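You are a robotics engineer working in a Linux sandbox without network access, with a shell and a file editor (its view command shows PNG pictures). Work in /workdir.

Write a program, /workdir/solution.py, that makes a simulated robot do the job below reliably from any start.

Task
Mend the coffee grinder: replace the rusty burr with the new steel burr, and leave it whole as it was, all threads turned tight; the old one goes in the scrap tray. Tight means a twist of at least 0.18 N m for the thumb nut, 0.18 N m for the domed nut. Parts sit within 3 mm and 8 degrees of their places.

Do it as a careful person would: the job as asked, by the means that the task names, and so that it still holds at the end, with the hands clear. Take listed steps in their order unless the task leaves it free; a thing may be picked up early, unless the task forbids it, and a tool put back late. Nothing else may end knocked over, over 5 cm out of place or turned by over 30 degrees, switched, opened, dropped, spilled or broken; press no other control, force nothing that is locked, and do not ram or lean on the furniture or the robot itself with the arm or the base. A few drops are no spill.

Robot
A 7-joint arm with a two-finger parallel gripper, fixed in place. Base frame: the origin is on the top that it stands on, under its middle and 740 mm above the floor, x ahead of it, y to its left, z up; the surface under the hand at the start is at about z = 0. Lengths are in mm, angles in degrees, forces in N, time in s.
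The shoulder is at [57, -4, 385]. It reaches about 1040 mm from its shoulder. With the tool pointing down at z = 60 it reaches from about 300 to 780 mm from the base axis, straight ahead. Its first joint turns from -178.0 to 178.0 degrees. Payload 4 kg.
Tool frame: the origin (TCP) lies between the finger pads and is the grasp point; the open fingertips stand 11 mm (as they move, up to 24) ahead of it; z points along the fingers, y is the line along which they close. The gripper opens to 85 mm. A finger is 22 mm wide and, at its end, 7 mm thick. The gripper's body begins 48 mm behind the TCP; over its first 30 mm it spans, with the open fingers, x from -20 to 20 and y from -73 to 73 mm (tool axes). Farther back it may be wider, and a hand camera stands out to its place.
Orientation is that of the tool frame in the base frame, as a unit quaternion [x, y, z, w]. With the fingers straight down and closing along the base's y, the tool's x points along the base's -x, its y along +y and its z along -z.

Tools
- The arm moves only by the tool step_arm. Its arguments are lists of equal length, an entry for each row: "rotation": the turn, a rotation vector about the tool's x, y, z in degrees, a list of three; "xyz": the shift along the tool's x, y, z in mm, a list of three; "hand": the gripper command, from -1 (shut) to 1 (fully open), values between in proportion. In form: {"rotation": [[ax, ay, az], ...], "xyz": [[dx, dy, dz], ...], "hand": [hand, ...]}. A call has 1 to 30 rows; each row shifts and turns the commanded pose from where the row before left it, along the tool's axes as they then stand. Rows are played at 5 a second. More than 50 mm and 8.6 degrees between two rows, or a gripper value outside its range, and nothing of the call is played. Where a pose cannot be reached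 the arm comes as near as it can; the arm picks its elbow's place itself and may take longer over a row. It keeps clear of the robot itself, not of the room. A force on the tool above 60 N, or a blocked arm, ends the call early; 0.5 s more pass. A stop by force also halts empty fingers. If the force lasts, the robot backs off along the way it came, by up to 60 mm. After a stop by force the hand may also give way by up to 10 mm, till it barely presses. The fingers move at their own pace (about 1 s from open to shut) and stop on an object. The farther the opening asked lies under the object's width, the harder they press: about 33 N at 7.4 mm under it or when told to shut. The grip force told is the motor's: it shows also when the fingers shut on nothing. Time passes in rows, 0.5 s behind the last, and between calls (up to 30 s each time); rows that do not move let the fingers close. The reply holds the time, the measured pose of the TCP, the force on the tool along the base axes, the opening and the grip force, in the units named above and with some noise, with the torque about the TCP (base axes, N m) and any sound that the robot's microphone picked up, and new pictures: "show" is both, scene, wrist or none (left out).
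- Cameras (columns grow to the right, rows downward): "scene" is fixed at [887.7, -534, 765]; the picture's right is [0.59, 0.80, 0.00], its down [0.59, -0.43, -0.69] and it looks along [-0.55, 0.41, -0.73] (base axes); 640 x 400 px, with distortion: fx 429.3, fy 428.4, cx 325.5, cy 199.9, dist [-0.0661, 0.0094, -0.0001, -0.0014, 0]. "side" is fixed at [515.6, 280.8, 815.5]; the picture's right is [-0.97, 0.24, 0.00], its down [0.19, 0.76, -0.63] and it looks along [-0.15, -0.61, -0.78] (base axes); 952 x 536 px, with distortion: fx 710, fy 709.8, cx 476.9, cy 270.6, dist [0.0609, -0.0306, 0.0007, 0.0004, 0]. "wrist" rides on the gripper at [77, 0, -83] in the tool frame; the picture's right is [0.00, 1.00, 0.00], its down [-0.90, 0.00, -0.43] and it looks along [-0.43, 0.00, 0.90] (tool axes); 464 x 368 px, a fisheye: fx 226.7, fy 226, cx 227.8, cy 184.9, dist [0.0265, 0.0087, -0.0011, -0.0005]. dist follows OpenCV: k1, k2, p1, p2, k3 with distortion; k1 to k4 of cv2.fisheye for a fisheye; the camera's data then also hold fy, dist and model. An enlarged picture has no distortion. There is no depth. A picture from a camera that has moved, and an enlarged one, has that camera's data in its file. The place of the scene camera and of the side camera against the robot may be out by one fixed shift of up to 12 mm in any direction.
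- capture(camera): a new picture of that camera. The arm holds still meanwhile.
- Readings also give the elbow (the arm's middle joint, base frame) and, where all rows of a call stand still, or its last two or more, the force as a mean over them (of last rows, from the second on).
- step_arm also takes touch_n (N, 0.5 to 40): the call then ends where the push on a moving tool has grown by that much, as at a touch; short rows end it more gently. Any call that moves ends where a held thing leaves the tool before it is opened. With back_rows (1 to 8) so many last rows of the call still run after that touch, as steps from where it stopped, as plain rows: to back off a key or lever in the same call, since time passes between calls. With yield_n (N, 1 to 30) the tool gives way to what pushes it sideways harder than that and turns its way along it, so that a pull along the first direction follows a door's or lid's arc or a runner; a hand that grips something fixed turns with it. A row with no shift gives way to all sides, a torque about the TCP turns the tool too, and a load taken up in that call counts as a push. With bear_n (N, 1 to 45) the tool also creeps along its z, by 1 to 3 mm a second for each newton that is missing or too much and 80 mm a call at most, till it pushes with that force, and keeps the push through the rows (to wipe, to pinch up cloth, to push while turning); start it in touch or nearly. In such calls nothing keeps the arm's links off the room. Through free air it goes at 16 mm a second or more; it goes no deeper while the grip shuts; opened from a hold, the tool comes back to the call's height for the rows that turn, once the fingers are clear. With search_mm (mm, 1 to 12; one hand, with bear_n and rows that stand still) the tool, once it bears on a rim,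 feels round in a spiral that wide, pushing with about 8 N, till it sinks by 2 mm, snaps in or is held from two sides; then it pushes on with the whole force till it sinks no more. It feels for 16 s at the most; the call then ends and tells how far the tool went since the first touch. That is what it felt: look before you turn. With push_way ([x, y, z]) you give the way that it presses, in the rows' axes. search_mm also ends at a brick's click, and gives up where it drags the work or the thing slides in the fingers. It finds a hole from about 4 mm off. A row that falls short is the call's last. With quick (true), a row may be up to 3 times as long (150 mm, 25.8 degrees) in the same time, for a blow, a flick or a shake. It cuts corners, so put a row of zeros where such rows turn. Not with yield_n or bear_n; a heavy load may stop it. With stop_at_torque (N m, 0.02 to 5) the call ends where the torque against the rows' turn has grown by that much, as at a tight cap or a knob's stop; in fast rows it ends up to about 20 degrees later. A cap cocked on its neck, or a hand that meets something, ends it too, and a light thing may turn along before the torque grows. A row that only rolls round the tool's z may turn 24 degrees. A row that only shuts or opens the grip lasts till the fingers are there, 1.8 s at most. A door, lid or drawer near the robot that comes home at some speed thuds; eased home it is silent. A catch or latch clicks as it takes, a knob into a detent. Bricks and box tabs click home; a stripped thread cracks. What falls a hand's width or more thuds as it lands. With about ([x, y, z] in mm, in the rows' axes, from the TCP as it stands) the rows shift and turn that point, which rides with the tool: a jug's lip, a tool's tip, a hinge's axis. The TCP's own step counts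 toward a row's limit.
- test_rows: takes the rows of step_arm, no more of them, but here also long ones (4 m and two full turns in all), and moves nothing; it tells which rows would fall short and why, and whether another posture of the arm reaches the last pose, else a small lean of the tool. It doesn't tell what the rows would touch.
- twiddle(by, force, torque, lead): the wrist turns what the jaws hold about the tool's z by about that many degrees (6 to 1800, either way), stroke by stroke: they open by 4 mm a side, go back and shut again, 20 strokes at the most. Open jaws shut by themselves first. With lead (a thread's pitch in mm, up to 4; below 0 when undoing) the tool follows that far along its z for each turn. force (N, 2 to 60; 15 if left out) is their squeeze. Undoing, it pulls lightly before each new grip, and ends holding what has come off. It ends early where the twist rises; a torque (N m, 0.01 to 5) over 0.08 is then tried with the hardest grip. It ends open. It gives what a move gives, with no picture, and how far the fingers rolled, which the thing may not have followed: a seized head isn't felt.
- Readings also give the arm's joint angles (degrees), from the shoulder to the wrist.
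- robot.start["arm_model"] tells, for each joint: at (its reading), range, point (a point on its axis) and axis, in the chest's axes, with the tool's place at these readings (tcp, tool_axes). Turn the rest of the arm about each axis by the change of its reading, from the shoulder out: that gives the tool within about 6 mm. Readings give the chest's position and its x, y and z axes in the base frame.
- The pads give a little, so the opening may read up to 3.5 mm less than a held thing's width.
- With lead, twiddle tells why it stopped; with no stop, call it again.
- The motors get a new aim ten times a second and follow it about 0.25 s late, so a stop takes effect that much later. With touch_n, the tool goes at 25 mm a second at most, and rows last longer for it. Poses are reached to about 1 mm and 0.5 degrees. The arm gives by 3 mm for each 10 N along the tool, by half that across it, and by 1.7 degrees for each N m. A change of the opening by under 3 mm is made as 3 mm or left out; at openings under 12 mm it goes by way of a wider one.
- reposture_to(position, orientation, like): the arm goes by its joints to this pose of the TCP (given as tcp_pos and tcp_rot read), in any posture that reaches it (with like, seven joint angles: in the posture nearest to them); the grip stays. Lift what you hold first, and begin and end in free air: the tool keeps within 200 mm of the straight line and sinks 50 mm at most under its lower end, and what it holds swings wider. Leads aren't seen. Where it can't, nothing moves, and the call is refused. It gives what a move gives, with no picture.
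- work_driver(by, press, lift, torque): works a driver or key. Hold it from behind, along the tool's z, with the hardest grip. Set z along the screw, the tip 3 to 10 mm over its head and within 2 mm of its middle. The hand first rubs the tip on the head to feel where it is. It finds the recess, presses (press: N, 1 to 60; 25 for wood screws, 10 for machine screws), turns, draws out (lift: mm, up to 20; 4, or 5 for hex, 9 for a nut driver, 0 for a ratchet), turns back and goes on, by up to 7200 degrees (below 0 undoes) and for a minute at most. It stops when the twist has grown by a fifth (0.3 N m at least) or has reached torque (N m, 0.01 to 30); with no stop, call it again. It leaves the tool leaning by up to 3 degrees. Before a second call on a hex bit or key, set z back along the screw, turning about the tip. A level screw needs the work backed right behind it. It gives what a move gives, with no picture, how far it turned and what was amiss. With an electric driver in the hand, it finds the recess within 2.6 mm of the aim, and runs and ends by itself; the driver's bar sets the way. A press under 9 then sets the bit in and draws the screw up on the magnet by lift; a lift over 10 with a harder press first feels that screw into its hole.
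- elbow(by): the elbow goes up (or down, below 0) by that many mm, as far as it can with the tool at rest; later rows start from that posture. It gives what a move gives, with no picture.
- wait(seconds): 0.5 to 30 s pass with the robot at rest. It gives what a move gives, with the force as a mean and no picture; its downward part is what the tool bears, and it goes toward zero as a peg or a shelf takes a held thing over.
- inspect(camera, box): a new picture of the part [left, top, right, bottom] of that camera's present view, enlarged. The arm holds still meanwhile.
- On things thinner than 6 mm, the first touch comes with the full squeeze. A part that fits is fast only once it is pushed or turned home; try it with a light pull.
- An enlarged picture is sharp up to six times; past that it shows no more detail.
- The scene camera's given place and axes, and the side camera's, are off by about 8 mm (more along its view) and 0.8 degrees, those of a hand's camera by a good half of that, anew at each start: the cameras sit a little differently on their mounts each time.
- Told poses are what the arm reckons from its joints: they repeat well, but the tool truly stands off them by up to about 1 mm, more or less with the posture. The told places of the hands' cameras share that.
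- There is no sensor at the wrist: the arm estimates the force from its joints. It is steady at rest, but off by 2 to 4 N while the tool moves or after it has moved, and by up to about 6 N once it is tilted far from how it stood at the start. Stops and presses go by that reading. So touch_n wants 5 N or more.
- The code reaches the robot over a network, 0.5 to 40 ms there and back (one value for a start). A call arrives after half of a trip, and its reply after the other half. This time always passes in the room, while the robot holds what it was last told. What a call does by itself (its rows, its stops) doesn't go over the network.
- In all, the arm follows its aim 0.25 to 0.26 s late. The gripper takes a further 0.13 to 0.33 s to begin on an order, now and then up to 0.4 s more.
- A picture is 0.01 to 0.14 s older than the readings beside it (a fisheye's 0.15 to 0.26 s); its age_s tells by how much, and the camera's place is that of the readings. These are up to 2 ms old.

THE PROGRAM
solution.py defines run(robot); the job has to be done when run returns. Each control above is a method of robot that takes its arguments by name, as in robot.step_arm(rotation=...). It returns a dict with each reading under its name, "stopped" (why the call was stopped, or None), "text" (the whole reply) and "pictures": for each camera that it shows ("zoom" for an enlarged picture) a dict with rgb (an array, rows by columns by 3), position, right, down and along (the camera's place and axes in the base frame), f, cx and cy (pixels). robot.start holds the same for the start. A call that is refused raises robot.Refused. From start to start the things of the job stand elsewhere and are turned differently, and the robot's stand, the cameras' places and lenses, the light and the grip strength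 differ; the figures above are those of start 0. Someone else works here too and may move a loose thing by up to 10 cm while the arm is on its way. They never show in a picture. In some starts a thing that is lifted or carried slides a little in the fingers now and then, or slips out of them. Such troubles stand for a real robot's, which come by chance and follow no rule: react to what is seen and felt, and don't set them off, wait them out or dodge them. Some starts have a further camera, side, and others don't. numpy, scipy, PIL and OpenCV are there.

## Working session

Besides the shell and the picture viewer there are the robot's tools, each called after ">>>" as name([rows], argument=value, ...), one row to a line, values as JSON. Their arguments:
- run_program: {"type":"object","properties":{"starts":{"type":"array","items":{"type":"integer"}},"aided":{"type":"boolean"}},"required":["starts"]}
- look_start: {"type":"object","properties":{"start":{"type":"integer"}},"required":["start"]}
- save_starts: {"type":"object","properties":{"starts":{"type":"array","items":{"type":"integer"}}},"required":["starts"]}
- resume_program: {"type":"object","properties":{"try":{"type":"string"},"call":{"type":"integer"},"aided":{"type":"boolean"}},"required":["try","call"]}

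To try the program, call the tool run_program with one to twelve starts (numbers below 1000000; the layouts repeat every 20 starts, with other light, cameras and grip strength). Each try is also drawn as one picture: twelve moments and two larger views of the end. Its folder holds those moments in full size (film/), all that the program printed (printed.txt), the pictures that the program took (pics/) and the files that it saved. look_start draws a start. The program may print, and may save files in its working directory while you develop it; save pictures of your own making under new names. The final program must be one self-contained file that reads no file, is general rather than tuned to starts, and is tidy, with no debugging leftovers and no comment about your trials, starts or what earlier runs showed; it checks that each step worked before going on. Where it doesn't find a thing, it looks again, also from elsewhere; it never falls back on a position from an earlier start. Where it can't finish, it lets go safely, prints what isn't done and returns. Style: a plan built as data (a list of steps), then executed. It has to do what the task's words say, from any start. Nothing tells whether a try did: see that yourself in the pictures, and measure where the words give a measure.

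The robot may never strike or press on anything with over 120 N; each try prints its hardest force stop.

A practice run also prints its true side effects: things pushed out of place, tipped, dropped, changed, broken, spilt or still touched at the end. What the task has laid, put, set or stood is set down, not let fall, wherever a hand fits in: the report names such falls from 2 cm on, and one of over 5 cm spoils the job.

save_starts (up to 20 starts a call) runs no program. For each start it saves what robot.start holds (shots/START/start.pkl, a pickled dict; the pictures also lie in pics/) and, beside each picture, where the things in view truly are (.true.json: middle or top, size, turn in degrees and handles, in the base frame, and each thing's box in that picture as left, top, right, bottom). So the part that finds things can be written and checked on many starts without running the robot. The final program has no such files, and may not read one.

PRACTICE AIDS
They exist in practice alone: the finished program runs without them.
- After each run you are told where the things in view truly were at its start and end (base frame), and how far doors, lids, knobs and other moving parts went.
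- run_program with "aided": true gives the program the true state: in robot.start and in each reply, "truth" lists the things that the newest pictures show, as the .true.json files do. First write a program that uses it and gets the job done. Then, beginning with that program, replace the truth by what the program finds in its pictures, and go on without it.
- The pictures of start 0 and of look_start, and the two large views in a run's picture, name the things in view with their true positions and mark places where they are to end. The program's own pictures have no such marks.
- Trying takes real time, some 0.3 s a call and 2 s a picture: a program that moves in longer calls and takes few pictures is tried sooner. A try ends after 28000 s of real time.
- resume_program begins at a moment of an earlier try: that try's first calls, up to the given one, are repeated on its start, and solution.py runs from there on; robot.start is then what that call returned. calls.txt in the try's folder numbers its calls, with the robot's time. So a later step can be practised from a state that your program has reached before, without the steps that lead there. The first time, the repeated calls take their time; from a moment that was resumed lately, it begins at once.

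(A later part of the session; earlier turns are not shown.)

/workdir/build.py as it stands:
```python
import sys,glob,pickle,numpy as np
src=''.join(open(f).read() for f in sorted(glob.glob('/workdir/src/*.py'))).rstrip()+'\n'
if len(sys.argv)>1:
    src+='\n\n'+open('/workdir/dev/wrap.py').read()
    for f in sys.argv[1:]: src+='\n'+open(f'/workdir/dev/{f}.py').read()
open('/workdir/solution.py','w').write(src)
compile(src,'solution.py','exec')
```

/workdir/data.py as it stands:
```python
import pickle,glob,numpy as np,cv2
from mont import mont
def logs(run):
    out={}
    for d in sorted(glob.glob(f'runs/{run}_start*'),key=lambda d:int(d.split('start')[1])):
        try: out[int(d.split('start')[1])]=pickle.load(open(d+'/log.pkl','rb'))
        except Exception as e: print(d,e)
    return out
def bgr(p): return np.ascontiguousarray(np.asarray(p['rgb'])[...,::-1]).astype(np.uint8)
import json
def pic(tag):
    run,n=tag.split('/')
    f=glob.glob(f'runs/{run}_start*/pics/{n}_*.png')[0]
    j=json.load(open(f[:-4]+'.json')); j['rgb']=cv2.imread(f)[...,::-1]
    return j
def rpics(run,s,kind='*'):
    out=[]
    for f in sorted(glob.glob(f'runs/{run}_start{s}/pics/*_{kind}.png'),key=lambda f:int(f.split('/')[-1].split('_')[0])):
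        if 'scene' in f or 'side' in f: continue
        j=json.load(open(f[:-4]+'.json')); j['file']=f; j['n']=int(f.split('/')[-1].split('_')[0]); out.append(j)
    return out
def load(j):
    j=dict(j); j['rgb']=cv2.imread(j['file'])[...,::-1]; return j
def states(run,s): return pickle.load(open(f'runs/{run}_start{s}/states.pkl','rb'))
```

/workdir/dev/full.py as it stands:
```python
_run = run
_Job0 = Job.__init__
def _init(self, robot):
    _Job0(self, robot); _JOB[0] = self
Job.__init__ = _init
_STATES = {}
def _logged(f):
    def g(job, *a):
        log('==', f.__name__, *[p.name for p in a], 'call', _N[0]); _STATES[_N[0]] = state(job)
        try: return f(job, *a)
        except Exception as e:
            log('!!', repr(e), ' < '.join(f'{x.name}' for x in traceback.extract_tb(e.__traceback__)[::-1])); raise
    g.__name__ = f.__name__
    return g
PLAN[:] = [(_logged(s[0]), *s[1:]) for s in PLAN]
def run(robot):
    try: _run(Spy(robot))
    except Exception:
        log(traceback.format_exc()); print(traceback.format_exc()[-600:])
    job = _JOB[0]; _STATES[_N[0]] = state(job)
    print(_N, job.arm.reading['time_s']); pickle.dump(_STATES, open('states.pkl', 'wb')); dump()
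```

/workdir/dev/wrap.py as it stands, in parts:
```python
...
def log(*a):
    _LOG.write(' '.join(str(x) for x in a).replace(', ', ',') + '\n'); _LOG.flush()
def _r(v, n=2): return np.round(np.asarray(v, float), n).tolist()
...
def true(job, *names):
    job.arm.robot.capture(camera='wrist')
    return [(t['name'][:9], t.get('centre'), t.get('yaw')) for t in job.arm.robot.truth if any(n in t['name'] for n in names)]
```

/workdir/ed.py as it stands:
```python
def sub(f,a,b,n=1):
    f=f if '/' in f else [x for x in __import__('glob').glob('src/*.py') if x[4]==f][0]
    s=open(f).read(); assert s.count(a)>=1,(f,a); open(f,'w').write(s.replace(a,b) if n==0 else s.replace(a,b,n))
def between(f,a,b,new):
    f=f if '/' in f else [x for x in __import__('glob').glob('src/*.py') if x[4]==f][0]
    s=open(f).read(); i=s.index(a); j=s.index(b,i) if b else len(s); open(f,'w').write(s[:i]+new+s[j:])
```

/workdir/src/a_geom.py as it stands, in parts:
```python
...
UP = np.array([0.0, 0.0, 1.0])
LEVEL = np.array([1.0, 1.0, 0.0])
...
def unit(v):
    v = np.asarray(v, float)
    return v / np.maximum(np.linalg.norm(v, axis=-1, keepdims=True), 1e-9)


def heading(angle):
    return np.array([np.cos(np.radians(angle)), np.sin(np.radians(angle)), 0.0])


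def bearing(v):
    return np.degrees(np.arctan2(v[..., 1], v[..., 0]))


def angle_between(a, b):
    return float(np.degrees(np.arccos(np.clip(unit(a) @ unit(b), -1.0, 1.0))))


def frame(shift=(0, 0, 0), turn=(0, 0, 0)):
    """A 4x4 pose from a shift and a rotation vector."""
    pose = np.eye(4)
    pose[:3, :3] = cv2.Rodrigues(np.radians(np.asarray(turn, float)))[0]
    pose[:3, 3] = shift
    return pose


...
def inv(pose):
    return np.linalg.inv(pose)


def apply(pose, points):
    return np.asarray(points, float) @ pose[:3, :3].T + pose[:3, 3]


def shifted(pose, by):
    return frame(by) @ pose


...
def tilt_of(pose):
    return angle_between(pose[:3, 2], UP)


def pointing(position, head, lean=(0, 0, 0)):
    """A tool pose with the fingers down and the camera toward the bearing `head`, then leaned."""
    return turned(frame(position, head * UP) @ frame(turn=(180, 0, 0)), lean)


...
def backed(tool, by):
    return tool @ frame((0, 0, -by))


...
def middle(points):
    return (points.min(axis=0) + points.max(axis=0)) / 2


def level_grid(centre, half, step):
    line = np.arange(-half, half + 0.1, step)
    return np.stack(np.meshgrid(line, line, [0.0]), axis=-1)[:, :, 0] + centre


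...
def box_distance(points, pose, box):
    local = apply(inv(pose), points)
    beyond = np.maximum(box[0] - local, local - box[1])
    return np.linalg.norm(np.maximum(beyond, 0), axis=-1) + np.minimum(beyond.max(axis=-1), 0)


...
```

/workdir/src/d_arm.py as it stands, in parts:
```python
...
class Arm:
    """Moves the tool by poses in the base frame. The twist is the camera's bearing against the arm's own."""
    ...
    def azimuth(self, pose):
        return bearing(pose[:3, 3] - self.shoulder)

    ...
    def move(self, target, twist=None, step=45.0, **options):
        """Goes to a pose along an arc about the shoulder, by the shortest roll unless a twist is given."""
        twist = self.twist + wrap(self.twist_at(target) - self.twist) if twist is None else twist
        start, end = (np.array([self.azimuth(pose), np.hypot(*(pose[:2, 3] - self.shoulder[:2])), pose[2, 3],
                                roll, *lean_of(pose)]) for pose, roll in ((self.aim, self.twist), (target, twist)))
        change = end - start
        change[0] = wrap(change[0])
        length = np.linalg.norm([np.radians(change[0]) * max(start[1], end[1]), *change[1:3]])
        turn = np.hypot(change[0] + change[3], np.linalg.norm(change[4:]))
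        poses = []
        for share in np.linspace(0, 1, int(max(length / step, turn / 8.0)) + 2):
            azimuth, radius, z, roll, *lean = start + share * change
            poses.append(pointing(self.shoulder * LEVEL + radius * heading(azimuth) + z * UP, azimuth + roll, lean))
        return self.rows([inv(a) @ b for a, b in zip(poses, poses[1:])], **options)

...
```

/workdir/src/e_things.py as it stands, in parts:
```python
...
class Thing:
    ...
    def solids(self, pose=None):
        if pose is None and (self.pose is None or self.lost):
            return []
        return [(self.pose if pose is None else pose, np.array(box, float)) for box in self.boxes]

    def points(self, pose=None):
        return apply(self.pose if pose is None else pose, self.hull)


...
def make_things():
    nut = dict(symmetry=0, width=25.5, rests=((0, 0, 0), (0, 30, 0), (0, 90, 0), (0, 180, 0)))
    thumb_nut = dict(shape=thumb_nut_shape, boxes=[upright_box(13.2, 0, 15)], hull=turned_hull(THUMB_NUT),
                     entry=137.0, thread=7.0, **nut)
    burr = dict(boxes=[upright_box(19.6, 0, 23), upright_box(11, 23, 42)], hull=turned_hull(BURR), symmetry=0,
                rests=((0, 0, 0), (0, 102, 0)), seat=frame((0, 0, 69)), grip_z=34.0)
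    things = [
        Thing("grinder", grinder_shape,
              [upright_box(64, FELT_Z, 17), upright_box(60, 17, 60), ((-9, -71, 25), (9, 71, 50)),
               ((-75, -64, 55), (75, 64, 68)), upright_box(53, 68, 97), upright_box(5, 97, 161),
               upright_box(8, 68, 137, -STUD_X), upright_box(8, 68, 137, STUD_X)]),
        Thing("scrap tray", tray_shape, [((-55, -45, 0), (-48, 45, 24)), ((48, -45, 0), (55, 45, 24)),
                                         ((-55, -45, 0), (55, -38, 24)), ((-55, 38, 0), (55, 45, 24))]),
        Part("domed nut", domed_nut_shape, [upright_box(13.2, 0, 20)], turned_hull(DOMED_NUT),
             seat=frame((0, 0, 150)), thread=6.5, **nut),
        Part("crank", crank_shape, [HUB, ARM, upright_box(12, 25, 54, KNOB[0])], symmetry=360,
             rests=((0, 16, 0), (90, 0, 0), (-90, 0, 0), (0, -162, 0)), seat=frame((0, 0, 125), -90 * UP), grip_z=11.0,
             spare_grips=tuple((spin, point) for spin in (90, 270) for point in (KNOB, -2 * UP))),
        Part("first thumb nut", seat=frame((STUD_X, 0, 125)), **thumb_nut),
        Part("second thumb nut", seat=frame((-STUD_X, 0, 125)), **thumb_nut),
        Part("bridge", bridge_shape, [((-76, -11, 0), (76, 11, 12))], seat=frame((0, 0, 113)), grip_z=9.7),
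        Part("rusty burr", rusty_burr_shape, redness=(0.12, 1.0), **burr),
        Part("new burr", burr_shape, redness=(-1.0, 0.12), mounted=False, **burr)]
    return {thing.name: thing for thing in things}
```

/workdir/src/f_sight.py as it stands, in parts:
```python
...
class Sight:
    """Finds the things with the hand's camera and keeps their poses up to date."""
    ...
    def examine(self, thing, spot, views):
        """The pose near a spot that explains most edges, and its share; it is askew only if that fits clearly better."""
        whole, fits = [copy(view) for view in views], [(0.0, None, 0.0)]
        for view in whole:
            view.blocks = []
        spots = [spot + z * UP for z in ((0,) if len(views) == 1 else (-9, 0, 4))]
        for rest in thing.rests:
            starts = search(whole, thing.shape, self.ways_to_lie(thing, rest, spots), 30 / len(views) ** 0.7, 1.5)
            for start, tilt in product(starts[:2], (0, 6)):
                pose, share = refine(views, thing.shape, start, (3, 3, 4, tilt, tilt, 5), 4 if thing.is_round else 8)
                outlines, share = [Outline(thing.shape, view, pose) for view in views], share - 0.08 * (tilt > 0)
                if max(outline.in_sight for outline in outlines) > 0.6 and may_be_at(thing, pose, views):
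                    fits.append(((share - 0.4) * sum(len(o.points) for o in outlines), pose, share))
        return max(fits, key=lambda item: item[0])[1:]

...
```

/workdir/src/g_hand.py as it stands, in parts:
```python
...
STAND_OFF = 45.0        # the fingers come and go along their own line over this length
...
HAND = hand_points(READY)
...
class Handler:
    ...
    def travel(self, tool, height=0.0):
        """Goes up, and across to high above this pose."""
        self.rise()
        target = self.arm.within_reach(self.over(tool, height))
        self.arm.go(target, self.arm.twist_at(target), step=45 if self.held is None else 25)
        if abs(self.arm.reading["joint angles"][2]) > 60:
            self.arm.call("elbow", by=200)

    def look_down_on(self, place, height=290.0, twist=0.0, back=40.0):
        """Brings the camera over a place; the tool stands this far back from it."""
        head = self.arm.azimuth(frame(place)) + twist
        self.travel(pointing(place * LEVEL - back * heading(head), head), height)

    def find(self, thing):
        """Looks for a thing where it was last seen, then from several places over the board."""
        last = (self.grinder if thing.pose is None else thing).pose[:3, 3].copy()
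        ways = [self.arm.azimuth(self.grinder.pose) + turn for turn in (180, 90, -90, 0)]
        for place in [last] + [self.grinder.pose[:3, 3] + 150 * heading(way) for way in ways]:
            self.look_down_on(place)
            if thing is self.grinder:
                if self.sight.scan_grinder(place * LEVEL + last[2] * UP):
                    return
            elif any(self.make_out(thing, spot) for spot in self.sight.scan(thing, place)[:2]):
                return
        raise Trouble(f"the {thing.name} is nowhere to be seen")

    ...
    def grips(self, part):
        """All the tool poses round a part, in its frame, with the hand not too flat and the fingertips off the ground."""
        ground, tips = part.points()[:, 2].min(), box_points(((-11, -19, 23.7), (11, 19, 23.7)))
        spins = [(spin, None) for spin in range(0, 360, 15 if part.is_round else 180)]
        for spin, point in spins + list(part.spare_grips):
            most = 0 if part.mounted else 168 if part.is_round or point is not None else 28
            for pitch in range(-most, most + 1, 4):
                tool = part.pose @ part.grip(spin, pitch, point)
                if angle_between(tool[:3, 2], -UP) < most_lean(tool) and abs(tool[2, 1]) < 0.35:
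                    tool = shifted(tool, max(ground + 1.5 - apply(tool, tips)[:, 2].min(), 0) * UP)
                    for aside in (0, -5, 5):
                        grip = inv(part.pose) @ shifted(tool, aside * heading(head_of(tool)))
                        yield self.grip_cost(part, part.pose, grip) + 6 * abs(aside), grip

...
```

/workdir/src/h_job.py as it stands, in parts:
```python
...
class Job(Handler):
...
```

```bash
cd /workdir && python3 - <<'EOF'
import json,glob
for s in range(20):
    for f in sorted(glob.glob(f'shots/{s}/**/*.true.json',recursive=True)):
        d=json.load(open(f)); d=d if isinstance(d,list) else d.get('things',d)
        t=[x for x in d if 'new steel' in x['name']]
        if t: print(s,t[0]['centre'],t[0]['tilt']); break
EOF
grep -n "new_burr\|burr" runs/016_start31/log.txt | head -8 | cut -c1-200; grep -n "out of reach" runs/019_start10/log.txt | head -3 | cut -c1-400; grep -B8 -m1 "out of reach" runs/019_start10/log.txt | cut -c1-250; ls runs/019_start11/pics | sed -n 30,90p | grep png | tr '\n' ' '
```

```text
0 [359.0, -217.0, 30.0] 0
1 [741.0, -225.0, 30.0] 0
2 [506.0, -93.0, 30.0] 0
3 [479.0, 151.0, 30.0] 0
4 [538.0, -187.0, 30.0] 0
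5 [358.0, 326.0, 30.0] 0
6 [403.0, -122.0, 30.0] 0
7 [564.0, -66.0, 30.0] 0
8 [250.0, -259.0, 30.0] 0
9 [587.0, -75.0, 30.0] 0
10 [1.0, -268.0, 30.0] 0
11 [453.0, 230.0, 27.0] 27
12 [456.0, 379.0, 30.0] 0
13 [349.0, -162.0, 30.0] 0
14 [498.0, -182.0, 30.0] 0
15 [576.0, -87.0, 30.0] 0
16 [300.0, -31.0, 30.0] 0
17 [285.0, -208.0, 30.0] 0
18 [391.0, 288.0, 30.0] 0
19 [222.0, -219.0, 30.0] 0
23:   fit#12 examine<scan<find burr v=1 q=0.00 x=[0.0,0.0,0.0] at=[434.22,562.67,9.35] yaw=0.0 tilt=0.0 
24:   fit#13 examine<scan<find burr v=1 q=0.00 x=[0.0,0.0,0.0,0.0,0.0] at=[434.22,562.67,9.35] yaw=0.0 tilt=0.0 
25:   fit#14 examine<scan<find burr v=1 q=0.18 x=[1.13,1.32,1.98] at=[434.18,562.07,5.43] yaw=-2.4 tilt=25.0 
26:   fit#15 examine<scan<find burr v=1 q=0.19 x=[0.33,0.82,1.16,-1.98,1.05] at=[433.25,561.34,5.03] yaw=-2.8 tilt=27.2 
27:   fit#16 examine<scan<find burr v=1 q=0.00 x=[0.08,-0.19,-0.07] at=[435.82,564.5,4.28] yaw=-2.5 tilt=25.0 
28:   fit#17 examine<scan<find burr v=1 q=0.01 x=[0.04,-0.1,-0.04,0.28,0.11] at=[435.77,564.57,4.31] yaw=-2.5 tilt=25.0 
29:   fit#18 examine<scan<find burr v=1 q=0.00 x=[0.0,0.0,0.0] at=[431.22,563.17,4.35] yaw=0.0 tilt=25.0 
30:   fit#19 examine<scan<find burr v=1 q=0.00 x=[0.0,0.0,0.0,0.0,0.0] at=[431.22,563.17,4.35] yaw=0.0 tilt=25.0 
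149:179 t=256.6 go<travel<look_down_on n=12  p=[108.0,-78.7,216.4] h=-156.3 l=[24.7,15.4] F=[-2.6,-1.3,-0.1] T=-0.24 o=38.1 q=68.3,-57.3 ["out of reach,approached as far as the arm can: row 12 (row 12: the arm would meet the robot's body; short by 8.0 mm and 3.0 degrees)"]
152:181 t=258.2 go<rise<recover n=1  p=[108.0,-78.8,216.5] h=-156.0 l=[24.8,15.3] F=[-2.6,-0.8,0.0] T=-0.18 o=38.1 q=68.2,-57.2 ["out of reach,approached as far as the arm can: row 1 (row 1: the arm would meet the robot's body; short by 8.0 mm and 0.0 degrees)"]
155:183 t=259.9 go<rise<recover n=1  p=[108.0,-78.8,216.5] h=-156.0 l=[24.8,15.3] F=[-2.6,-0.8,0.0] T=-0.18 o=38.1 q=68.2,-57.2 ["out of reach,approached as far as the arm can: row 1 (row 1: the arm would meet the robot's body; short by 8.0 mm and 0.0 degrees)"]
== fetch domed nut off [-28,47,-730]T0 call 162
163 t=237.0 grip<recover<_cycle n=2  p=[100.6,-295.3,216.2] h=139.1 l=[-0.1,-0.1] F=[-1.5,-0.4,-1.4] T=0.01 o=38.1 q=85.7,-77.4 
164 t=241.5 go<travel<look_down_on n=19  p=[201.1,-405.4,212.8] h=-70.5 l=[-0.1,-0.1] F=[-1.5,-0.5,-1.0] T=0.14 o=38.1 q=40.3,28.0 
165 t=242.5 rest<shoot<see_grinder wait {'seconds': 0.5} p=[201.1,-405.4,212.7] h=-71.0 l=[-0.0,0.0] F=[-2.1,-0.6,-1.6] T=-0.01 o=38.1 q=40.5,27.6 
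   fit#34 see_grinder<locate_grinder<look_at_seat grinder v=1 q=0.99 x=[-0.79,0.52,0.15,0.07] at=[201.11,-405.87,-0.19] yaw=135.2 tilt=0.0 
   fit#35 see_mounted<recover_fallen<_cycle domed_nut v=1 q=0.13 x=[0.0,0.43,-4.16] at=[201.52,-405.73,152.15] yaw=135.2 tilt=0.0 
168 t=244.0 go<travel<look_down_on n=4  p=[140.9,-310.9,290.5] h=-75.8 l=[0.1,-0.1] F=[-1.2,-1.1,-0.4] T=0.07 o=38.1 q=51.4,16.2 
169 t=245.1 rest<shoot<scan wait {'seconds': 0.5} p=[140.6,-311.1,289.7] h=-75.7 l=[0.2,0.0] F=[-0.2,-0.7,-0.7] T=0.09 o=38.1 q=51.4,16.3 
179 t=256.6 go<travel<look_down_on n=12  p=[108.0,-78.7,216.4] h=-156.3 l=[24.7,15.4] F=[-2.6,-1.3,-0.1] T=-0.24 o=38.1 q=68.3,-57.3 ["out of reach,approached as far as the arm can: row 12 (row 12: the arm would meet the robot's body; short by 8.0 mm
025_zoom.png 031_zoom.png 036_zoom.png 039_wrist.png 040_zoom.png 041_zoom.png 042_zoom.png 044_zoom.png 045_zoom.png 046_zoom.png 047_zoom.png 048_zoom.png 052_wrist.png 053_zoom.png 054_zoom.png 055_zoom.png 056_zoom.png 057_zoom.png 058_zoom.png 059_zoom.png 061_zoom.png 065_zoom.png 069_zoom.png 073_zoom.png 074_wrist.png 075_scene.png 076_side.png 079_wrist.png 080_zoom.png 081_zoom.png 082_zoom.png 
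```

View /workdir/runs/019_start11/film.png

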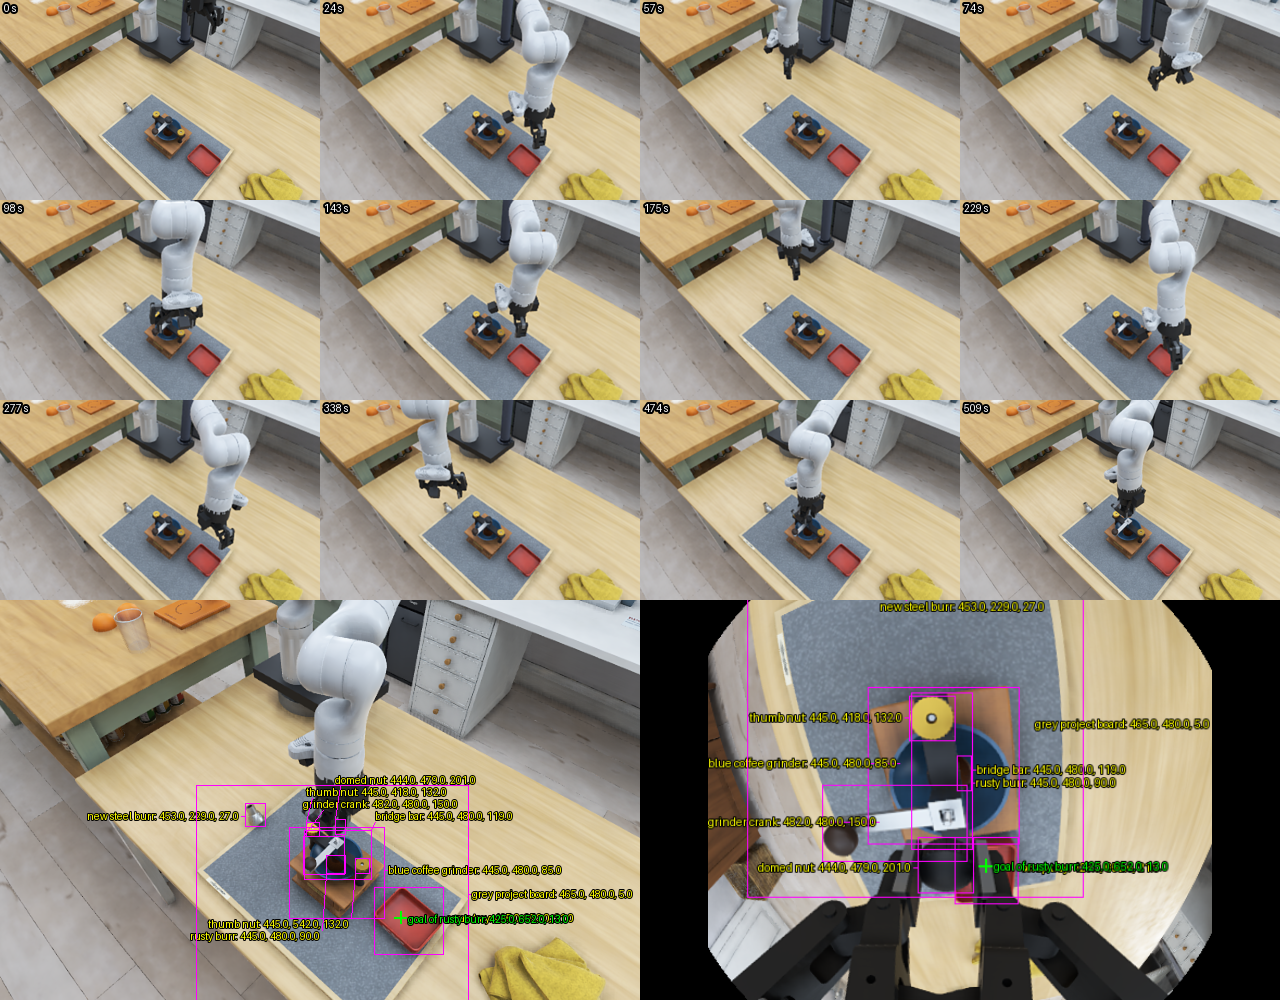

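```bash
cd /workdir && cat > /tmp/e2.py <<'EOF'
from ed import *
sub('e',"rests=((0, 0, 0), (0, 102, 0)), seat","rests=((0, 0, 0), (0, 26, 0), (0, 102, 0)), seat")
sub('d',"turn = np.hypot(change[0] + change[3], np.linalg.norm(change[4:]))","turn = abs(change[0] + change[3]) + np.linalg.norm(change[4:])")
between('g',"    def look_down_on","    def find",'''    def look_down_on(self, place, height=290.0, twist=0.0, back=40.0):
        """Brings the camera over a place, or as near as the arm gets; the tool stands this far back from it."""
        head = self.arm.azimuth(frame(place)) + twist
        out = (place - back * heading(head) - self.arm.shoulder) * LEVEL
        spot = self.arm.shoulder * LEVEL + unit(out) * np.clip(np.linalg.norm(out), 190, 800)
        self.travel(pointing(spot, head), height)

''')
sub('f','''"""The pose near a spot that explains most edges, and its share; it is askew only if that fits clearly better."""''','''"""The pose near a spot that explains most edges, and its share; askew only if that fits clearly better."""''')
sub('g','''"""All the tool poses round a part, in its frame, with the hand not too flat and the fingertips off the ground."""''','''"""The tool poses round a part, in its frame, with the hand not too flat and the fingertips off the ground."""''')
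EOF
PYTHONPATH=/workdir python3 /tmp/e2.py && cat >> dev/full.py <<'EOF'
_fit1 = fit
def fit(scene, spread, reach, rounds=7):
    return (_fit0 if sys._getframe(2).f_code.co_name == 'examine' else _fit1)(scene, spread, reach, rounds)
_exam0 = Sight.examine
def _exam(s, thing, spot, views):
    pose, share = _exam0(s, thing, spot, views)
    log('   exam', thing.name, _r(spot[:2], 0), len(views), round(share, 2), pose is not None and (_r(middle(thing.points(pose)), 0), round(tilt_of(pose))))
    return pose, share
Sight.examine = _exam
EOF
python3 build.py full
cat > t24.py <<'EOF'
from devv import *
import pickle,sys
def load_state(run,call=None):
    S=pickle.load(open(f'runs/{run}/states.pkl','rb')); print(list(S)); st=S[call]
    H=Job.__new__(Job); H.things=make_things(); s=H.sight=Sight.__new__(Sight); s.things=H.things; s.grinder=H.grinder=H.things['grinder']; H.tray=H.things['scrap tray']
    s.parts=[t for t in H.things.values() if isinstance(t,Part)]
    H.arm=s.arm=Arm.__new__(Arm); H.arm.shoulder=np.array([60.,0,385])
    s.ground=level_grid(np.array(st['ground'])+[400,400,0],400,4); s.bare=np.unpackbits(np.frombuffer(st['bare'],np.uint8))[:201*201].reshape(201,201).astype(bool)
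    for n,t in st['things'].items():
        if n in H.things:
            for k,v in t.items(): setattr(H.things[n],k,np.array(v) if isinstance(v,list) else v)
    return H
def blockers(H,part,n=4):
    out=[]
    for cost,g in H.grips(part):
        if cost==np.inf: continue
        tool=part.pose@g; way=[tool]+[shifted(backed(tool,STAND_OFF),up*UP) for up in (0,50,100)]
        P=np.vstack([apply(p,HAND) for p in way]); worst=(99,)
        for t in H.things.values():
            if t is part: continue
            for k,sol in enumerate(t.solids()):
                d=box_distance(P,*sol); i=d.argmin()
                if d[i]<worst[0]: worst=(round(d[i],1),t.name,k,i//len(HAND),np.round(HAND[i%len(HAND)]).tolist())
        out.append((worst,round(cost),round(angle_between(tool[:3,2],-UP))))
    for o in sorted(out,reverse=True)[:n]: print('  ',o)
if __name__=='__main__':
    H=load_state('019_start13',int(sys.argv[1]))
    for t in H.things.values(): print(t.name,t.lost,np.round(apply(inv(H.grinder.pose),middle(t.points()))),round(bearing((inv(H.grinder.pose)@t.pose)[:3,0])),round(tilt_of(t.pose)))
    for n in sys.argv[2:]: print(n); blockers(H,H.things[n])
EOF
python3 t24.py 983 bridge "first thumb nut" "second thumb nut"
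```

```text
[97, 205, 358, 403, 606, 726, 751, 882, 914, 936, 987, 989, 1014]Traceback (most recent call last):
  File "/workdir/t24.py", line 27, in <module>
    H=load_state('019_start13',int(sys.argv[1]))
  File "/workdir/t24.py", line 4, in load_state
    S=pickle.load(open(f'runs/{run}/states.pkl','rb')); print(list(S)); st=S[call]
                                                                           ~^^^^^^
KeyError: 983
```

```bash
cd /workdir && python3 t24.py 987 bridge "first thumb nut" "second thumb nut"
```

```text
[97, 205, 358, 403, 606, 726, 751, 882, 914, 936, 987, 989, 1014]
grinder False [-0. -0. 85.] 0 0
scrap tray False [178.  14.  15.] 171 5
domed nut False [102. 119.  19.] -17 0
crank True [  5.  27. 205.] -40 9
first thumb nut False [112.  12.  14.] 175 180
second thumb nut False [112.  12.  15.] 175 180
bridge False [110. -56.  13.] 45 0
rusty burr False [-0. -0. 90.] 0 0
new burr False [ -34. -106.   29.] -5 0
bridge
   ((np.float64(-2.7), 'grinder', 7, np.int64(0), [-20.0, -73.0, -38.0]), 89, 28)
   ((np.float64(-5.2), 'grinder', 4, np.int64(0), [-20.0, -73.0, -51.0]), 33, 0)
   ((np.float64(-5.4), 'grinder', 4, np.int64(0), [-20.0, -73.0, -51.0]), 11, 4)
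   ((np.float64(-5.5), 'grinder', 7, np.int64(0), [-20.0, -73.0, -38.0]), 81, 24)
first thumb nut
   ((np.float64(-0.5), 'scrap tray', 1, np.int64(0), [-12.0, -18.0, 23.0]), 503, 40)
   ((np.float64(-0.7), 'scrap tray', 1, np.int64(0), [0.0, -18.0, 23.0]), 518, 36)
   ((np.float64(-0.8), 'scrap tray', 1, np.int64(0), [0.0, -18.0, 23.0]), 532, 40)
   ((np.float64(-0.9), 'scrap tray', 1, np.int64(0), [0.0, -18.0, 23.0]), 533, 32)
second thumb nut
   ((np.float64(-0.5), 'scrap tray', 1, np.int64(0), [0.0, -18.0, 23.0]), 518, 36)
   ((np.float64(-0.7), 'scrap tray', 1, np.int64(0), [-12.0, -18.0, 23.0]), 503, 40)
   ((np.float64(-0.8), 'scrap tray', 1, np.int64(0), [0.0, -18.0, 23.0]), 533, 32)
   ((np.float64(-0.9), 'scrap tray', 1, np.int64(0), [14.0, 28.0, 10.0]), 633, 12)
```

>>> run_program(starts=[36,37,38,39,40,41,42,43,48,49,50,51])

```text
start 36: the program ran to its end; ended at 1469 s after 1188 calls; force stops 0; side effects: none; picture: runs/020_start36/film.png
truly, at the start (base frame, mm): new steel burr middle [300.0, -31.0, 30.0], turned 73.0 degrees; bridge bar middle [430.0, -95.0, 119.0], turned 0.0 degrees; grinder crank middle [430.0, -132.0, 150.0], turned 0.0 degrees; thumb nut middle [368.0, -95.0, 132.0], turned 0.0 degrees; thumb nut middle [492.0, -95.0, 132.0], turned 0.0 degrees; domed nut middle [430.0, -95.0, 160.0], turned 0.0 degrees; rusty burr middle [430.0, -95.0, 90.0], turned 0.0 degrees; mend scrap top [602.0, -75.0, 13.0], turned -4.0 degrees; blue coffee grinder middle [430.0, -95.0, 85.0], turned 0.0 degrees; scrap tray middle [602.0, -75.0, 21.0], turned -4.0 degrees; grey project board middle [430.0, -115.0, 5.0], turned 0.0 degrees
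truly, at the end (base frame, mm): new steel burr middle [431.0, -99.0, 90.0], turned 83.0 degrees; bridge bar middle [432.0, -99.0, 119.0], turned 0.0 degrees; grinder crank middle [432.0, -135.0, 150.0], turned 0.0 degrees; thumb nut middle [369.0, -99.0, 132.0], turned -144.0 degrees; thumb nut middle [493.0, -99.0, 132.0], turned -106.0 degrees; domed nut middle [431.0, -99.0, 160.0], turned 155.0 degrees; rusty burr middle [604.0, -74.0, 34.0], turned 15.0 degrees; mend scrap top [604.0, -75.0, 13.0], turned -4.0 degrees; blue coffee grinder middle [431.0, -99.0, 85.0], turned 0.0 degrees; grey project board middle [432.0, -115.0, 5.0], turned 0.0 degrees; scrap tray middle [604.0, -75.0, 21.0], turned -4.0 degrees
The grinder is mended.
[1188, 264] 1469.4

start 37: the program ran to its end; ended at 1462 s after 1213 calls; force stops 0; side effects: none; picture: runs/020_start37/film.png
truly, at the start (base frame, mm): new steel burr middle [285.0, -208.0, 30.0], turned 13.0 degrees; bridge bar middle [480.0, -195.0, 119.0], turned 0.0 degrees; grinder crank middle [480.0, -232.0, 150.0], turned 0.0 degrees; thumb nut middle [418.0, -195.0, 132.0], turned 0.0 degrees; thumb nut middle [542.0, -195.0, 132.0], turned 0.0 degrees; domed nut middle [480.0, -195.0, 160.0], turned 0.0 degrees; rusty burr middle [480.0, -195.0, 90.0], turned 0.0 degrees; mend scrap top [652.0, -175.0, 13.0], turned -4.0 degrees; blue coffee grinder middle [480.0, -195.0, 85.0], turned 0.0 degrees; grey project board middle [480.0, -215.0, 5.0], turned 0.0 degrees; scrap tray middle [652.0, -175.0, 21.0], turned -4.0 degrees
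truly, at the end (base frame, mm): new steel burr middle [478.0, -197.0, 90.0], turned 33.0 degrees; bridge bar middle [479.0, -197.0, 119.0], turned 0.0 degrees; grinder crank middle [478.0, -233.0, 150.0], turned 0.0 degrees; thumb nut middle [416.0, -197.0, 132.0], turned -118.0 degrees; thumb nut middle [540.0, -197.0, 132.0], turned -90.0 degrees; domed nut middle [478.0, -197.0, 160.0], turned -133.0 degrees; rusty burr middle [653.0, -177.0, 34.0], turned 21.0 degrees; mend scrap top [652.0, -176.0, 13.0], turned -4.0 degrees; blue coffee grinder middle [478.0, -197.0, 85.0], turned 0.0 degrees; grey project board middle [480.0, -216.0, 5.0], turned 0.0 degrees; scrap tray middle [652.0, -176.0, 21.0], turned -4.0 degrees
The grinder is mended.
[1213, 280] 1462.0

start 38: the program ran to its end; ended at 1461 s after 1178 calls; force stops 0; side effects: none; picture: runs/020_start38/film.png
truly, at the start (base frame, mm): new steel burr middle [391.0, 288.0, 30.0], turned 86.0 degrees; bridge bar middle [445.0, 480.0, 119.0], turned 90.0 degrees; grinder crank middle [482.0, 480.0, 150.0], turned 90.0 degrees; thumb nut middle [445.0, 418.0, 132.0], turned 90.0 degrees; thumb nut middle [445.0, 542.0, 132.0], turned 90.0 degrees; domed nut middle [445.0, 480.0, 160.0], turned 90.0 degrees; rusty burr middle [445.0, 480.0, 90.0], turned 90.0 degrees; mend scrap top [446.0, 639.0, 13.0], turned -10.0 degrees
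truly, at the end (base frame, mm): new steel burr middle [446.0, 484.0, 90.0], turned 87.0 degrees; bridge bar middle [446.0, 484.0, 119.0], turned 89.0 degrees; grinder crank middle [482.0, 483.0, 150.0], turned 89.0 degrees; thumb nut middle [445.0, 421.0, 132.0], turned -69.0 degrees; thumb nut middle [447.0, 545.0, 132.0], turned 0.0 degrees; domed nut middle [446.0, 483.0, 160.0], turned -74.0 degrees; rusty burr middle [447.0, 635.0, 34.0], turned 101.0 degrees; mend scrap top [447.0, 641.0, 13.0], turned -10.0 degrees; blue coffee grinder middle [446.0, 483.0, 85.0], turned 89.0 degrees; grey project board middle [466.0, 482.0, 5.0], turned 90.0 degrees; scrap tray middle [447.0, 641.0, 21.0], turned -10.0 degrees
The grinder is mended.
[1178, 265] 1461.3

start 39: the program ran to its end; ended at 1470 s after 1198 calls; force stops 0; side effects: none; picture: runs/020_start39/film.png
truly, at the start (base frame, mm): new steel burr middle [222.0, -219.0, 30.0], turned 29.0 degrees; bridge bar middle [430.0, -145.0, 119.0], turned 0.0 degrees; grinder crank middle [430.0, -182.0, 150.0], turned 0.0 degrees; thumb nut middle [368.0, -145.0, 132.0], turned 0.0 degrees; thumb nut middle [492.0, -145.0, 132.0], turned 0.0 degrees; domed nut middle [430.0, -145.0, 160.0], turned 0.0 degrees; rusty burr middle [430.0, -145.0, 90.0], turned 0.0 degrees; mend scrap top [602.0, -125.0, 13.0], turned -4.0 degrees; scrap tray middle [602.0, -125.0, 21.0], turned -4.0 degrees; blue coffee grinder middle [430.0, -145.0, 85.0], turned 0.0 degrees; grey project board middle [430.0, -165.0, 5.0], turned 0.0 degrees
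truly, at the end (base frame, mm): new steel burr middle [427.0, -143.0, 90.0], turned 68.0 degrees; bridge bar middle [427.0, -143.0, 119.0], turned 0.0 degrees; grinder crank middle [426.0, -179.0, 150.0], turned 0.0 degrees; thumb nut middle [365.0, -142.0, 132.0], turned -134.0 degrees; thumb nut middle [489.0, -143.0, 132.0], turned -111.0 degrees; domed nut middle [427.0, -143.0, 160.0], turned -157.0 degrees; rusty burr middle [603.0, -127.0, 34.0], turned -6.0 degrees; mend scrap top [603.0, -125.0, 13.0], turned -4.0 degrees; blue coffee grinder middle [427.0, -143.0, 85.0], turned 0.0 degrees; grey project board middle [431.0, -165.0, 5.0], turned 0.0 degrees; scrap tray middle [603.0, -125.0, 21.0], turned -4.0 degrees
The grinder is mended.
[1198, 264] 1470.3

start 40: the program ran to its end; ended at 1440 s after 1171 calls; force stops 0; side effects: none; picture: runs/020_start40/film.png
truly, at the start (base frame, mm): new steel burr middle [359.0, -217.0, 30.0], turned 147.0 degrees; bridge bar middle [480.0, -195.0, 119.0], turned 0.0 degrees; grinder crank middle [480.0, -232.0, 150.0], turned 0.0 degrees; thumb nut middle [418.0, -195.0, 132.0], turned 0.0 degrees; thumb nut middle [542.0, -195.0, 132.0], turned 0.0 degrees; domed nut middle [480.0, -195.0, 160.0], turned 0.0 degrees; rusty burr middle [480.0, -195.0, 90.0], turned 0.0 degrees; mend scrap top [652.0, -175.0, 13.0], turned -4.0 degrees; blue coffee grinder middle [480.0, -195.0, 85.0], turned 0.0 degrees; grey project board middle [480.0, -215.0, 5.0], turned 0.0 degrees; scrap tray middle [652.0, -175.0, 21.0], turned -4.0 degrees
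truly, at the end (base frame, mm): new steel burr middle [480.0, -188.0, 90.0], turned 151.0 degrees; bridge bar middle [481.0, -188.0, 119.0], turned 1.0 degrees; grinder crank middle [480.0, -224.0, 150.0], turned 1.0 degrees; thumb nut middle [418.0, -189.0, 132.0], turned -155.0 degrees; thumb nut middle [542.0, -187.0, 132.0], turned -99.0 degrees; domed nut middle [480.0, -188.0, 160.0], turned -131.0 degrees; rusty burr middle [655.0, -177.0, 34.0], turned 21.0 degrees; mend scrap top [653.0, -173.0, 13.0], turned -4.0 degrees; blue coffee grinder middle [480.0, -188.0, 85.0], turned 1.0 degrees; grey project board middle [481.0, -213.0, 5.0], turned 0.0 degrees; scrap tray middle [653.0, -173.0, 21.0], turned -4.0 degrees
Trouble: the domed nut slipped out of the fingers.
The grinder is mended.
[1171, 259] 1440.3

start 41: the program ran to its end; ended at 1467 s after 1167 calls; force stops 0; side effects: none; picture: runs/020_start41/film.png
truly, at the start (base frame, mm): new steel burr middle [741.0, -225.0, 30.0], turned 171.0 degrees; bridge bar middle [682.0, -53.0, 119.0], turned 135.0 degrees; grinder crank middle [708.0, -27.0, 150.0], turned 135.0 degrees; thumb nut middle [726.0, -97.0, 132.0], turned 135.0 degrees; thumb nut middle [639.0, -9.0, 132.0], turned 135.0 degrees; domed nut middle [682.0, -53.0, 160.0], turned 135.0 degrees; rusty burr middle [682.0, -53.0, 90.0], turned 135.0 degrees; mend scrap top [547.0, 54.0, 13.0], turned 131.0 degrees
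truly, at the end (base frame, mm): new steel burr middle [684.0, -54.0, 90.0], turned 180.0 degrees; bridge bar middle [685.0, -54.0, 119.0], turned 135.0 degrees; grinder crank middle [710.0, -29.0, 150.0], turned 135.0 degrees; thumb nut middle [728.0, -98.0, 132.0], turned 0.0 degrees; thumb nut middle [640.0, -11.0, 132.0], turned -16.0 degrees; domed nut middle [684.0, -54.0, 160.0], turned 29.0 degrees; rusty burr middle [549.0, 53.0, 34.0], turned 152.0 degrees; mend scrap top [548.0, 54.0, 13.0], turned 131.0 degrees; blue coffee grinder middle [684.0, -54.0, 85.0], turned 135.0 degrees; grey project board middle [698.0, -40.0, 5.0], turned 135.0 degrees; scrap tray middle [548.0, 54.0, 21.0], turned 131.0 degrees
The grinder is mended.
[1167, 260] 1466.6

start 42: the program ran to its end; ended at 1433 s after 1137 calls; force stops 0; side effects: none; picture: runs/020_start42/film.png
truly, at the start (base frame, mm): new steel burr middle [506.0, -93.0, 30.0], turned 79.0 degrees; bridge bar middle [654.0, 25.0, 119.0], turned 45.0 degrees; grinder crank middle [680.0, -1.0, 150.0], turned 45.0 degrees; thumb nut middle [610.0, -19.0, 132.0], turned 45.0 degrees; thumb nut middle [698.0, 69.0, 132.0], turned 45.0 degrees; domed nut middle [654.0, 25.0, 160.0], turned 45.0 degrees; rusty burr middle [654.0, 25.0, 90.0], turned 45.0 degrees; mend scrap top [761.0, 161.0, 13.0], turned 41.0 degrees
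truly, at the end (base frame, mm): new steel burr middle [656.0, 22.0, 90.0], turned 97.0 degrees; bridge bar middle [657.0, 23.0, 119.0], turned 46.0 degrees; grinder crank middle [682.0, -2.0, 150.0], turned 46.0 degrees; thumb nut middle [613.0, -22.0, 132.0], turned -93.0 degrees; thumb nut middle [699.0, 67.0, 132.0], turned -20.0 degrees; domed nut middle [656.0, 23.0, 160.0], turned -93.0 degrees; rusty burr middle [764.0, 161.0, 34.0], turned 59.0 degrees; mend scrap top [763.0, 160.0, 13.0], turned 41.0 degrees; blue coffee grinder middle [656.0, 23.0, 85.0], turned 46.0 degrees; grey project board middle [669.0, 11.0, 5.0], turned 45.0 degrees; scrap tray middle [763.0, 160.0, 21.0], turned 41.0 degrees
The grinder is mended.
[1137, 260] 1433.3

start 43: the program ran to its end; ended at 1453 s after 1160 calls; force stops 0; side effects: none; picture: runs/020_start43/film.png
truly, at the start (base frame, mm): new steel burr middle [479.0, 151.0, 30.0], turned 28.0 degrees; bridge bar middle [445.0, 380.0, 119.0], turned 90.0 degrees; grinder crank middle [482.0, 380.0, 150.0], turned 90.0 degrees; thumb nut middle [445.0, 318.0, 132.0], turned 90.0 degrees; thumb nut middle [445.0, 442.0, 132.0], turned 90.0 degrees; domed nut middle [445.0, 380.0, 160.0], turned 90.0 degrees; rusty burr middle [445.0, 380.0, 90.0], turned 90.0 degrees; mend scrap top [425.0, 552.0, 13.0], turned 86.0 degrees; blue coffee grinder middle [445.0, 380.0, 85.0], turned 90.0 degrees; grey project board middle [465.0, 380.0, 5.0], turned 90.0 degrees
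truly, at the end (base frame, mm): new steel burr middle [445.0, 381.0, 90.0], turned 58.0 degrees; bridge bar middle [446.0, 382.0, 119.0], turned 89.0 degrees; grinder crank middle [481.0, 380.0, 150.0], turned 89.0 degrees; thumb nut middle [443.0, 319.0, 132.0], turned -65.0 degrees; thumb nut middle [446.0, 443.0, 132.0], turned -47.0 degrees; domed nut middle [445.0, 381.0, 160.0], turned -50.0 degrees; rusty burr middle [427.0, 554.0, 34.0], turned 106.0 degrees; mend scrap top [426.0, 553.0, 13.0], turned 86.0 degrees; blue coffee grinder middle [445.0, 381.0, 85.0], turned 89.0 degrees; grey project board middle [466.0, 381.0, 5.0], turned 90.0 degrees; scrap tray middle [426.0, 553.0, 21.0], turned 86.0 degrees
The grinder is mended.
[1160, 260] 1453.4

start 48: the program ran to its end; ended at 1501 s after 1212 calls; force stops 0; side effects: none; picture: runs/020_start48/film.png
truly, at the start (base frame, mm): new steel burr middle [250.0, -259.0, 30.0], turned 56.0 degrees; bridge bar middle [480.0, -195.0, 119.0], turned 0.0 degrees; grinder crank middle [480.0, -232.0, 150.0], turned 0.0 degrees; thumb nut middle [418.0, -195.0, 132.0], turned 0.0 degrees; thumb nut middle [542.0, -195.0, 132.0], turned 0.0 degrees; domed nut middle [480.0, -195.0, 160.0], turned 0.0 degrees; rusty burr middle [480.0, -195.0, 90.0], turned 0.0 degrees; mend scrap top [652.0, -175.0, 13.0], turned -4.0 degrees; blue coffee grinder middle [480.0, -195.0, 85.0], turned 0.0 degrees; grey project board middle [480.0, -215.0, 5.0], turned 0.0 degrees; scrap tray middle [652.0, -175.0, 21.0], turned -4.0 degrees
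truly, at the end (base frame, mm): new steel burr middle [481.0, -187.0, 90.0], turned 91.0 degrees; bridge bar middle [481.0, -187.0, 119.0], turned -3.0 degrees; grinder crank middle [479.0, -223.0, 150.0], turned -3.0 degrees; thumb nut middle [419.0, -184.0, 132.0], turned -154.0 degrees; thumb nut middle [543.0, -190.0, 132.0], turned -84.0 degrees; domed nut middle [481.0, -187.0, 160.0], turned -161.0 degrees; rusty burr middle [654.0, -174.0, 34.0], turned -4.0 degrees; mend scrap top [654.0, -174.0, 13.0], turned -4.0 degrees; blue coffee grinder middle [481.0, -187.0, 85.0], turned -3.0 degrees; grey project board middle [482.0, -214.0, 5.0], turned 0.0 degrees; scrap tray middle [654.0, -174.0, 21.0], turned -4.0 degrees
The grinder is mended.
[1212, 269] 1501.1

start 49: the program ran to its end; ended at 1462 s after 1179 calls; force stops 0; side effects: none; picture: runs/020_start49/film.png
truly, at the start (base frame, mm): new steel burr middle [587.0, -75.0, 30.0], turned -130.0 degrees; bridge bar middle [654.0, 25.0, 119.0], turned 45.0 degrees; grinder crank middle [680.0, -1.0, 150.0], turned 45.0 degrees; thumb nut middle [610.0, -19.0, 132.0], turned 45.0 degrees; thumb nut middle [698.0, 69.0, 132.0], turned 45.0 degrees; domed nut middle [654.0, 25.0, 160.0], turned 45.0 degrees; rusty burr middle [654.0, 25.0, 90.0], turned 45.0 degrees; mend scrap top [762.0, 161.0, 13.0], turned 41.0 degrees; blue coffee grinder middle [654.0, 25.0, 85.0], turned 45.0 degrees
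truly, at the end (base frame, mm): new steel burr middle [656.0, 18.0, 90.0], turned -127.0 degrees; bridge bar middle [655.0, 18.0, 119.0], turned 47.0 degrees; grinder crank middle [682.0, -7.0, 150.0], turned 47.0 degrees; thumb nut middle [613.0, -27.0, 132.0], turned -109.0 degrees; thumb nut middle [698.0, 63.0, 132.0], turned -10.0 degrees; domed nut middle [656.0, 18.0, 160.0], turned -111.0 degrees; rusty burr middle [751.0, 148.0, 34.0], turned 60.0 degrees; mend scrap top [762.0, 158.0, 13.0], turned 41.0 degrees; blue coffee grinder middle [656.0, 18.0, 85.0], turned 47.0 degrees; grey project board middle [669.0, 8.0, 5.0], turned 45.0 degrees; scrap tray middle [762.0, 158.0, 21.0], turned 41.0 degrees
The grinder is mended.
[1179, 265] 1462.2

start 50: the program ran to its end; ended at 1420 s after 1156 calls; force stops 0; side effects: none; picture: runs/020_start50/film.png
truly, at the start (base frame, mm): new steel burr middle [1.0, -268.0, 30.0], turned 34.0 degrees; bridge bar middle [202.0, -407.0, 119.0], turned -45.0 degrees; grinder crank middle [176.0, -432.0, 150.0], turned -45.0 degrees; thumb nut middle [158.0, -363.0, 132.0], turned -45.0 degrees; thumb nut middle [245.0, -450.0, 132.0], turned -45.0 degrees; domed nut middle [202.0, -407.0, 160.0], turned -45.0 degrees; rusty burr middle [202.0, -407.0, 90.0], turned -45.0 degrees; mend scrap top [328.0, -492.0, 13.0], turned 22.0 degrees
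truly, at the end (base frame, mm): new steel burr middle [200.0, -406.0, 90.0], turned 73.0 degrees; bridge bar middle [199.0, -406.0, 119.0], turned -46.0 degrees; grinder crank middle [173.0, -431.0, 150.0], turned -46.0 degrees; thumb nut middle [156.0, -361.0, 132.0], turned 179.0 degrees; thumb nut middle [242.0, -450.0, 132.0], turned -126.0 degrees; domed nut middle [199.0, -406.0, 160.0], turned 168.0 degrees; rusty burr middle [327.0, -494.0, 34.0], turned -32.0 degrees; mend scrap top [327.0, -493.0, 13.0], turned 22.0 degrees; blue coffee grinder middle [199.0, -406.0, 85.0], turned -46.0 degrees; grey project board middle [187.0, -422.0, 5.0], turned -45.0 degrees; scrap tray middle [327.0, -493.0, 21.0], turned 22.0 degrees
The grinder is mended.
[1156, 260] 1419.6

start 51: the program ran to its end; ended at 611 s after 512 calls; force stops 0; side effects: mend nut1 is still touched; picture: runs/020_start51/film.png
truly, at the start (base frame, mm): new steel burr middle [453.0, 230.0, 27.0], turned -103.0 degrees; bridge bar middle [445.0, 480.0, 119.0], turned 90.0 degrees; grinder crank middle [482.0, 480.0, 150.0], turned 90.0 degrees; thumb nut middle [445.0, 418.0, 132.0], turned 90.0 degrees; thumb nut middle [445.0, 542.0, 132.0], turned 90.0 degrees; domed nut middle [445.0, 480.0, 160.0], turned 90.0 degrees; rusty burr middle [445.0, 480.0, 90.0], turned 90.0 degrees; mend scrap top [425.0, 652.0, 13.0], turned 86.0 degrees; blue coffee grinder middle [445.0, 480.0, 85.0], turned 90.0 degrees; grey project board middle [465.0, 480.0, 5.0], turned 90.0 degrees
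truly, at the end (base frame, mm): new steel burr middle [453.0, 229.0, 27.0], turned -103.0 degrees; bridge bar middle [444.0, 480.0, 119.0], turned 90.0 degrees; grinder crank middle [565.0, 340.0, 26.0], turned 60.0 degrees; thumb nut middle [445.0, 418.0, 132.0], turned 90.0 degrees; thumb nut middle [325.0, 590.0, 250.0], turned 53.0 degrees; domed nut middle [449.0, 330.0, 19.0], turned -50.0 degrees; rusty burr middle [445.0, 481.0, 90.0], turned 90.0 degrees; mend scrap top [425.0, 652.0, 13.0], turned 86.0 degrees; blue coffee grinder middle [444.0, 480.0, 85.0], turned 90.0 degrees; scrap tray middle [425.0, 652.0, 21.0], turned 86.0 degrees; grey project board middle [465.0, 480.0, 5.0], turned 90.0 degrees; yellow t-shirt middle [363.0, 930.0, 22.0], its own corners (two of the hem, then the upper outer ends) [[414.0, 953.0, 3.0], [359.0, 924.0, 2.0], [331.0, 992.0, 1.0], [407.0, 815.0, 1.0]], the middle of its top edge [318.0, 895.0, 2.0], 22% lying open
Trouble: there is no free place for the first thumb nut.
Trouble: there is no free place for the first thumb nut.
Trouble: there is no free place for the first thumb nut.
Trouble: there is no free place for the first thumb nut.
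Trouble: there is no free place for the first thumb nut.
Trouble: there is no free place for the first thumb nut.
Trouble: there is no free place for the first thumb nut.
Trouble: there is no free place for the first thumb nut.
Trouble: there is no free place for the first thumb nut.
Trouble: there is no free place for the first thumb nut.
Trouble: there is no free place for the first thumb nut.
Trouble: there is no free place for the first thumb nut.
Not done: take off first thumb nut; take off second thumb nut; take off bridge; scrap rusty burr; put on new burr; put on bridge; put on first thumb nut; put on second thumb nut; put on crank; put on domed nut; check scrapped rusty burr; check seated first thumb nut second thumb nut crank domed nut; hands clear.
[512, 66] 611.3
```

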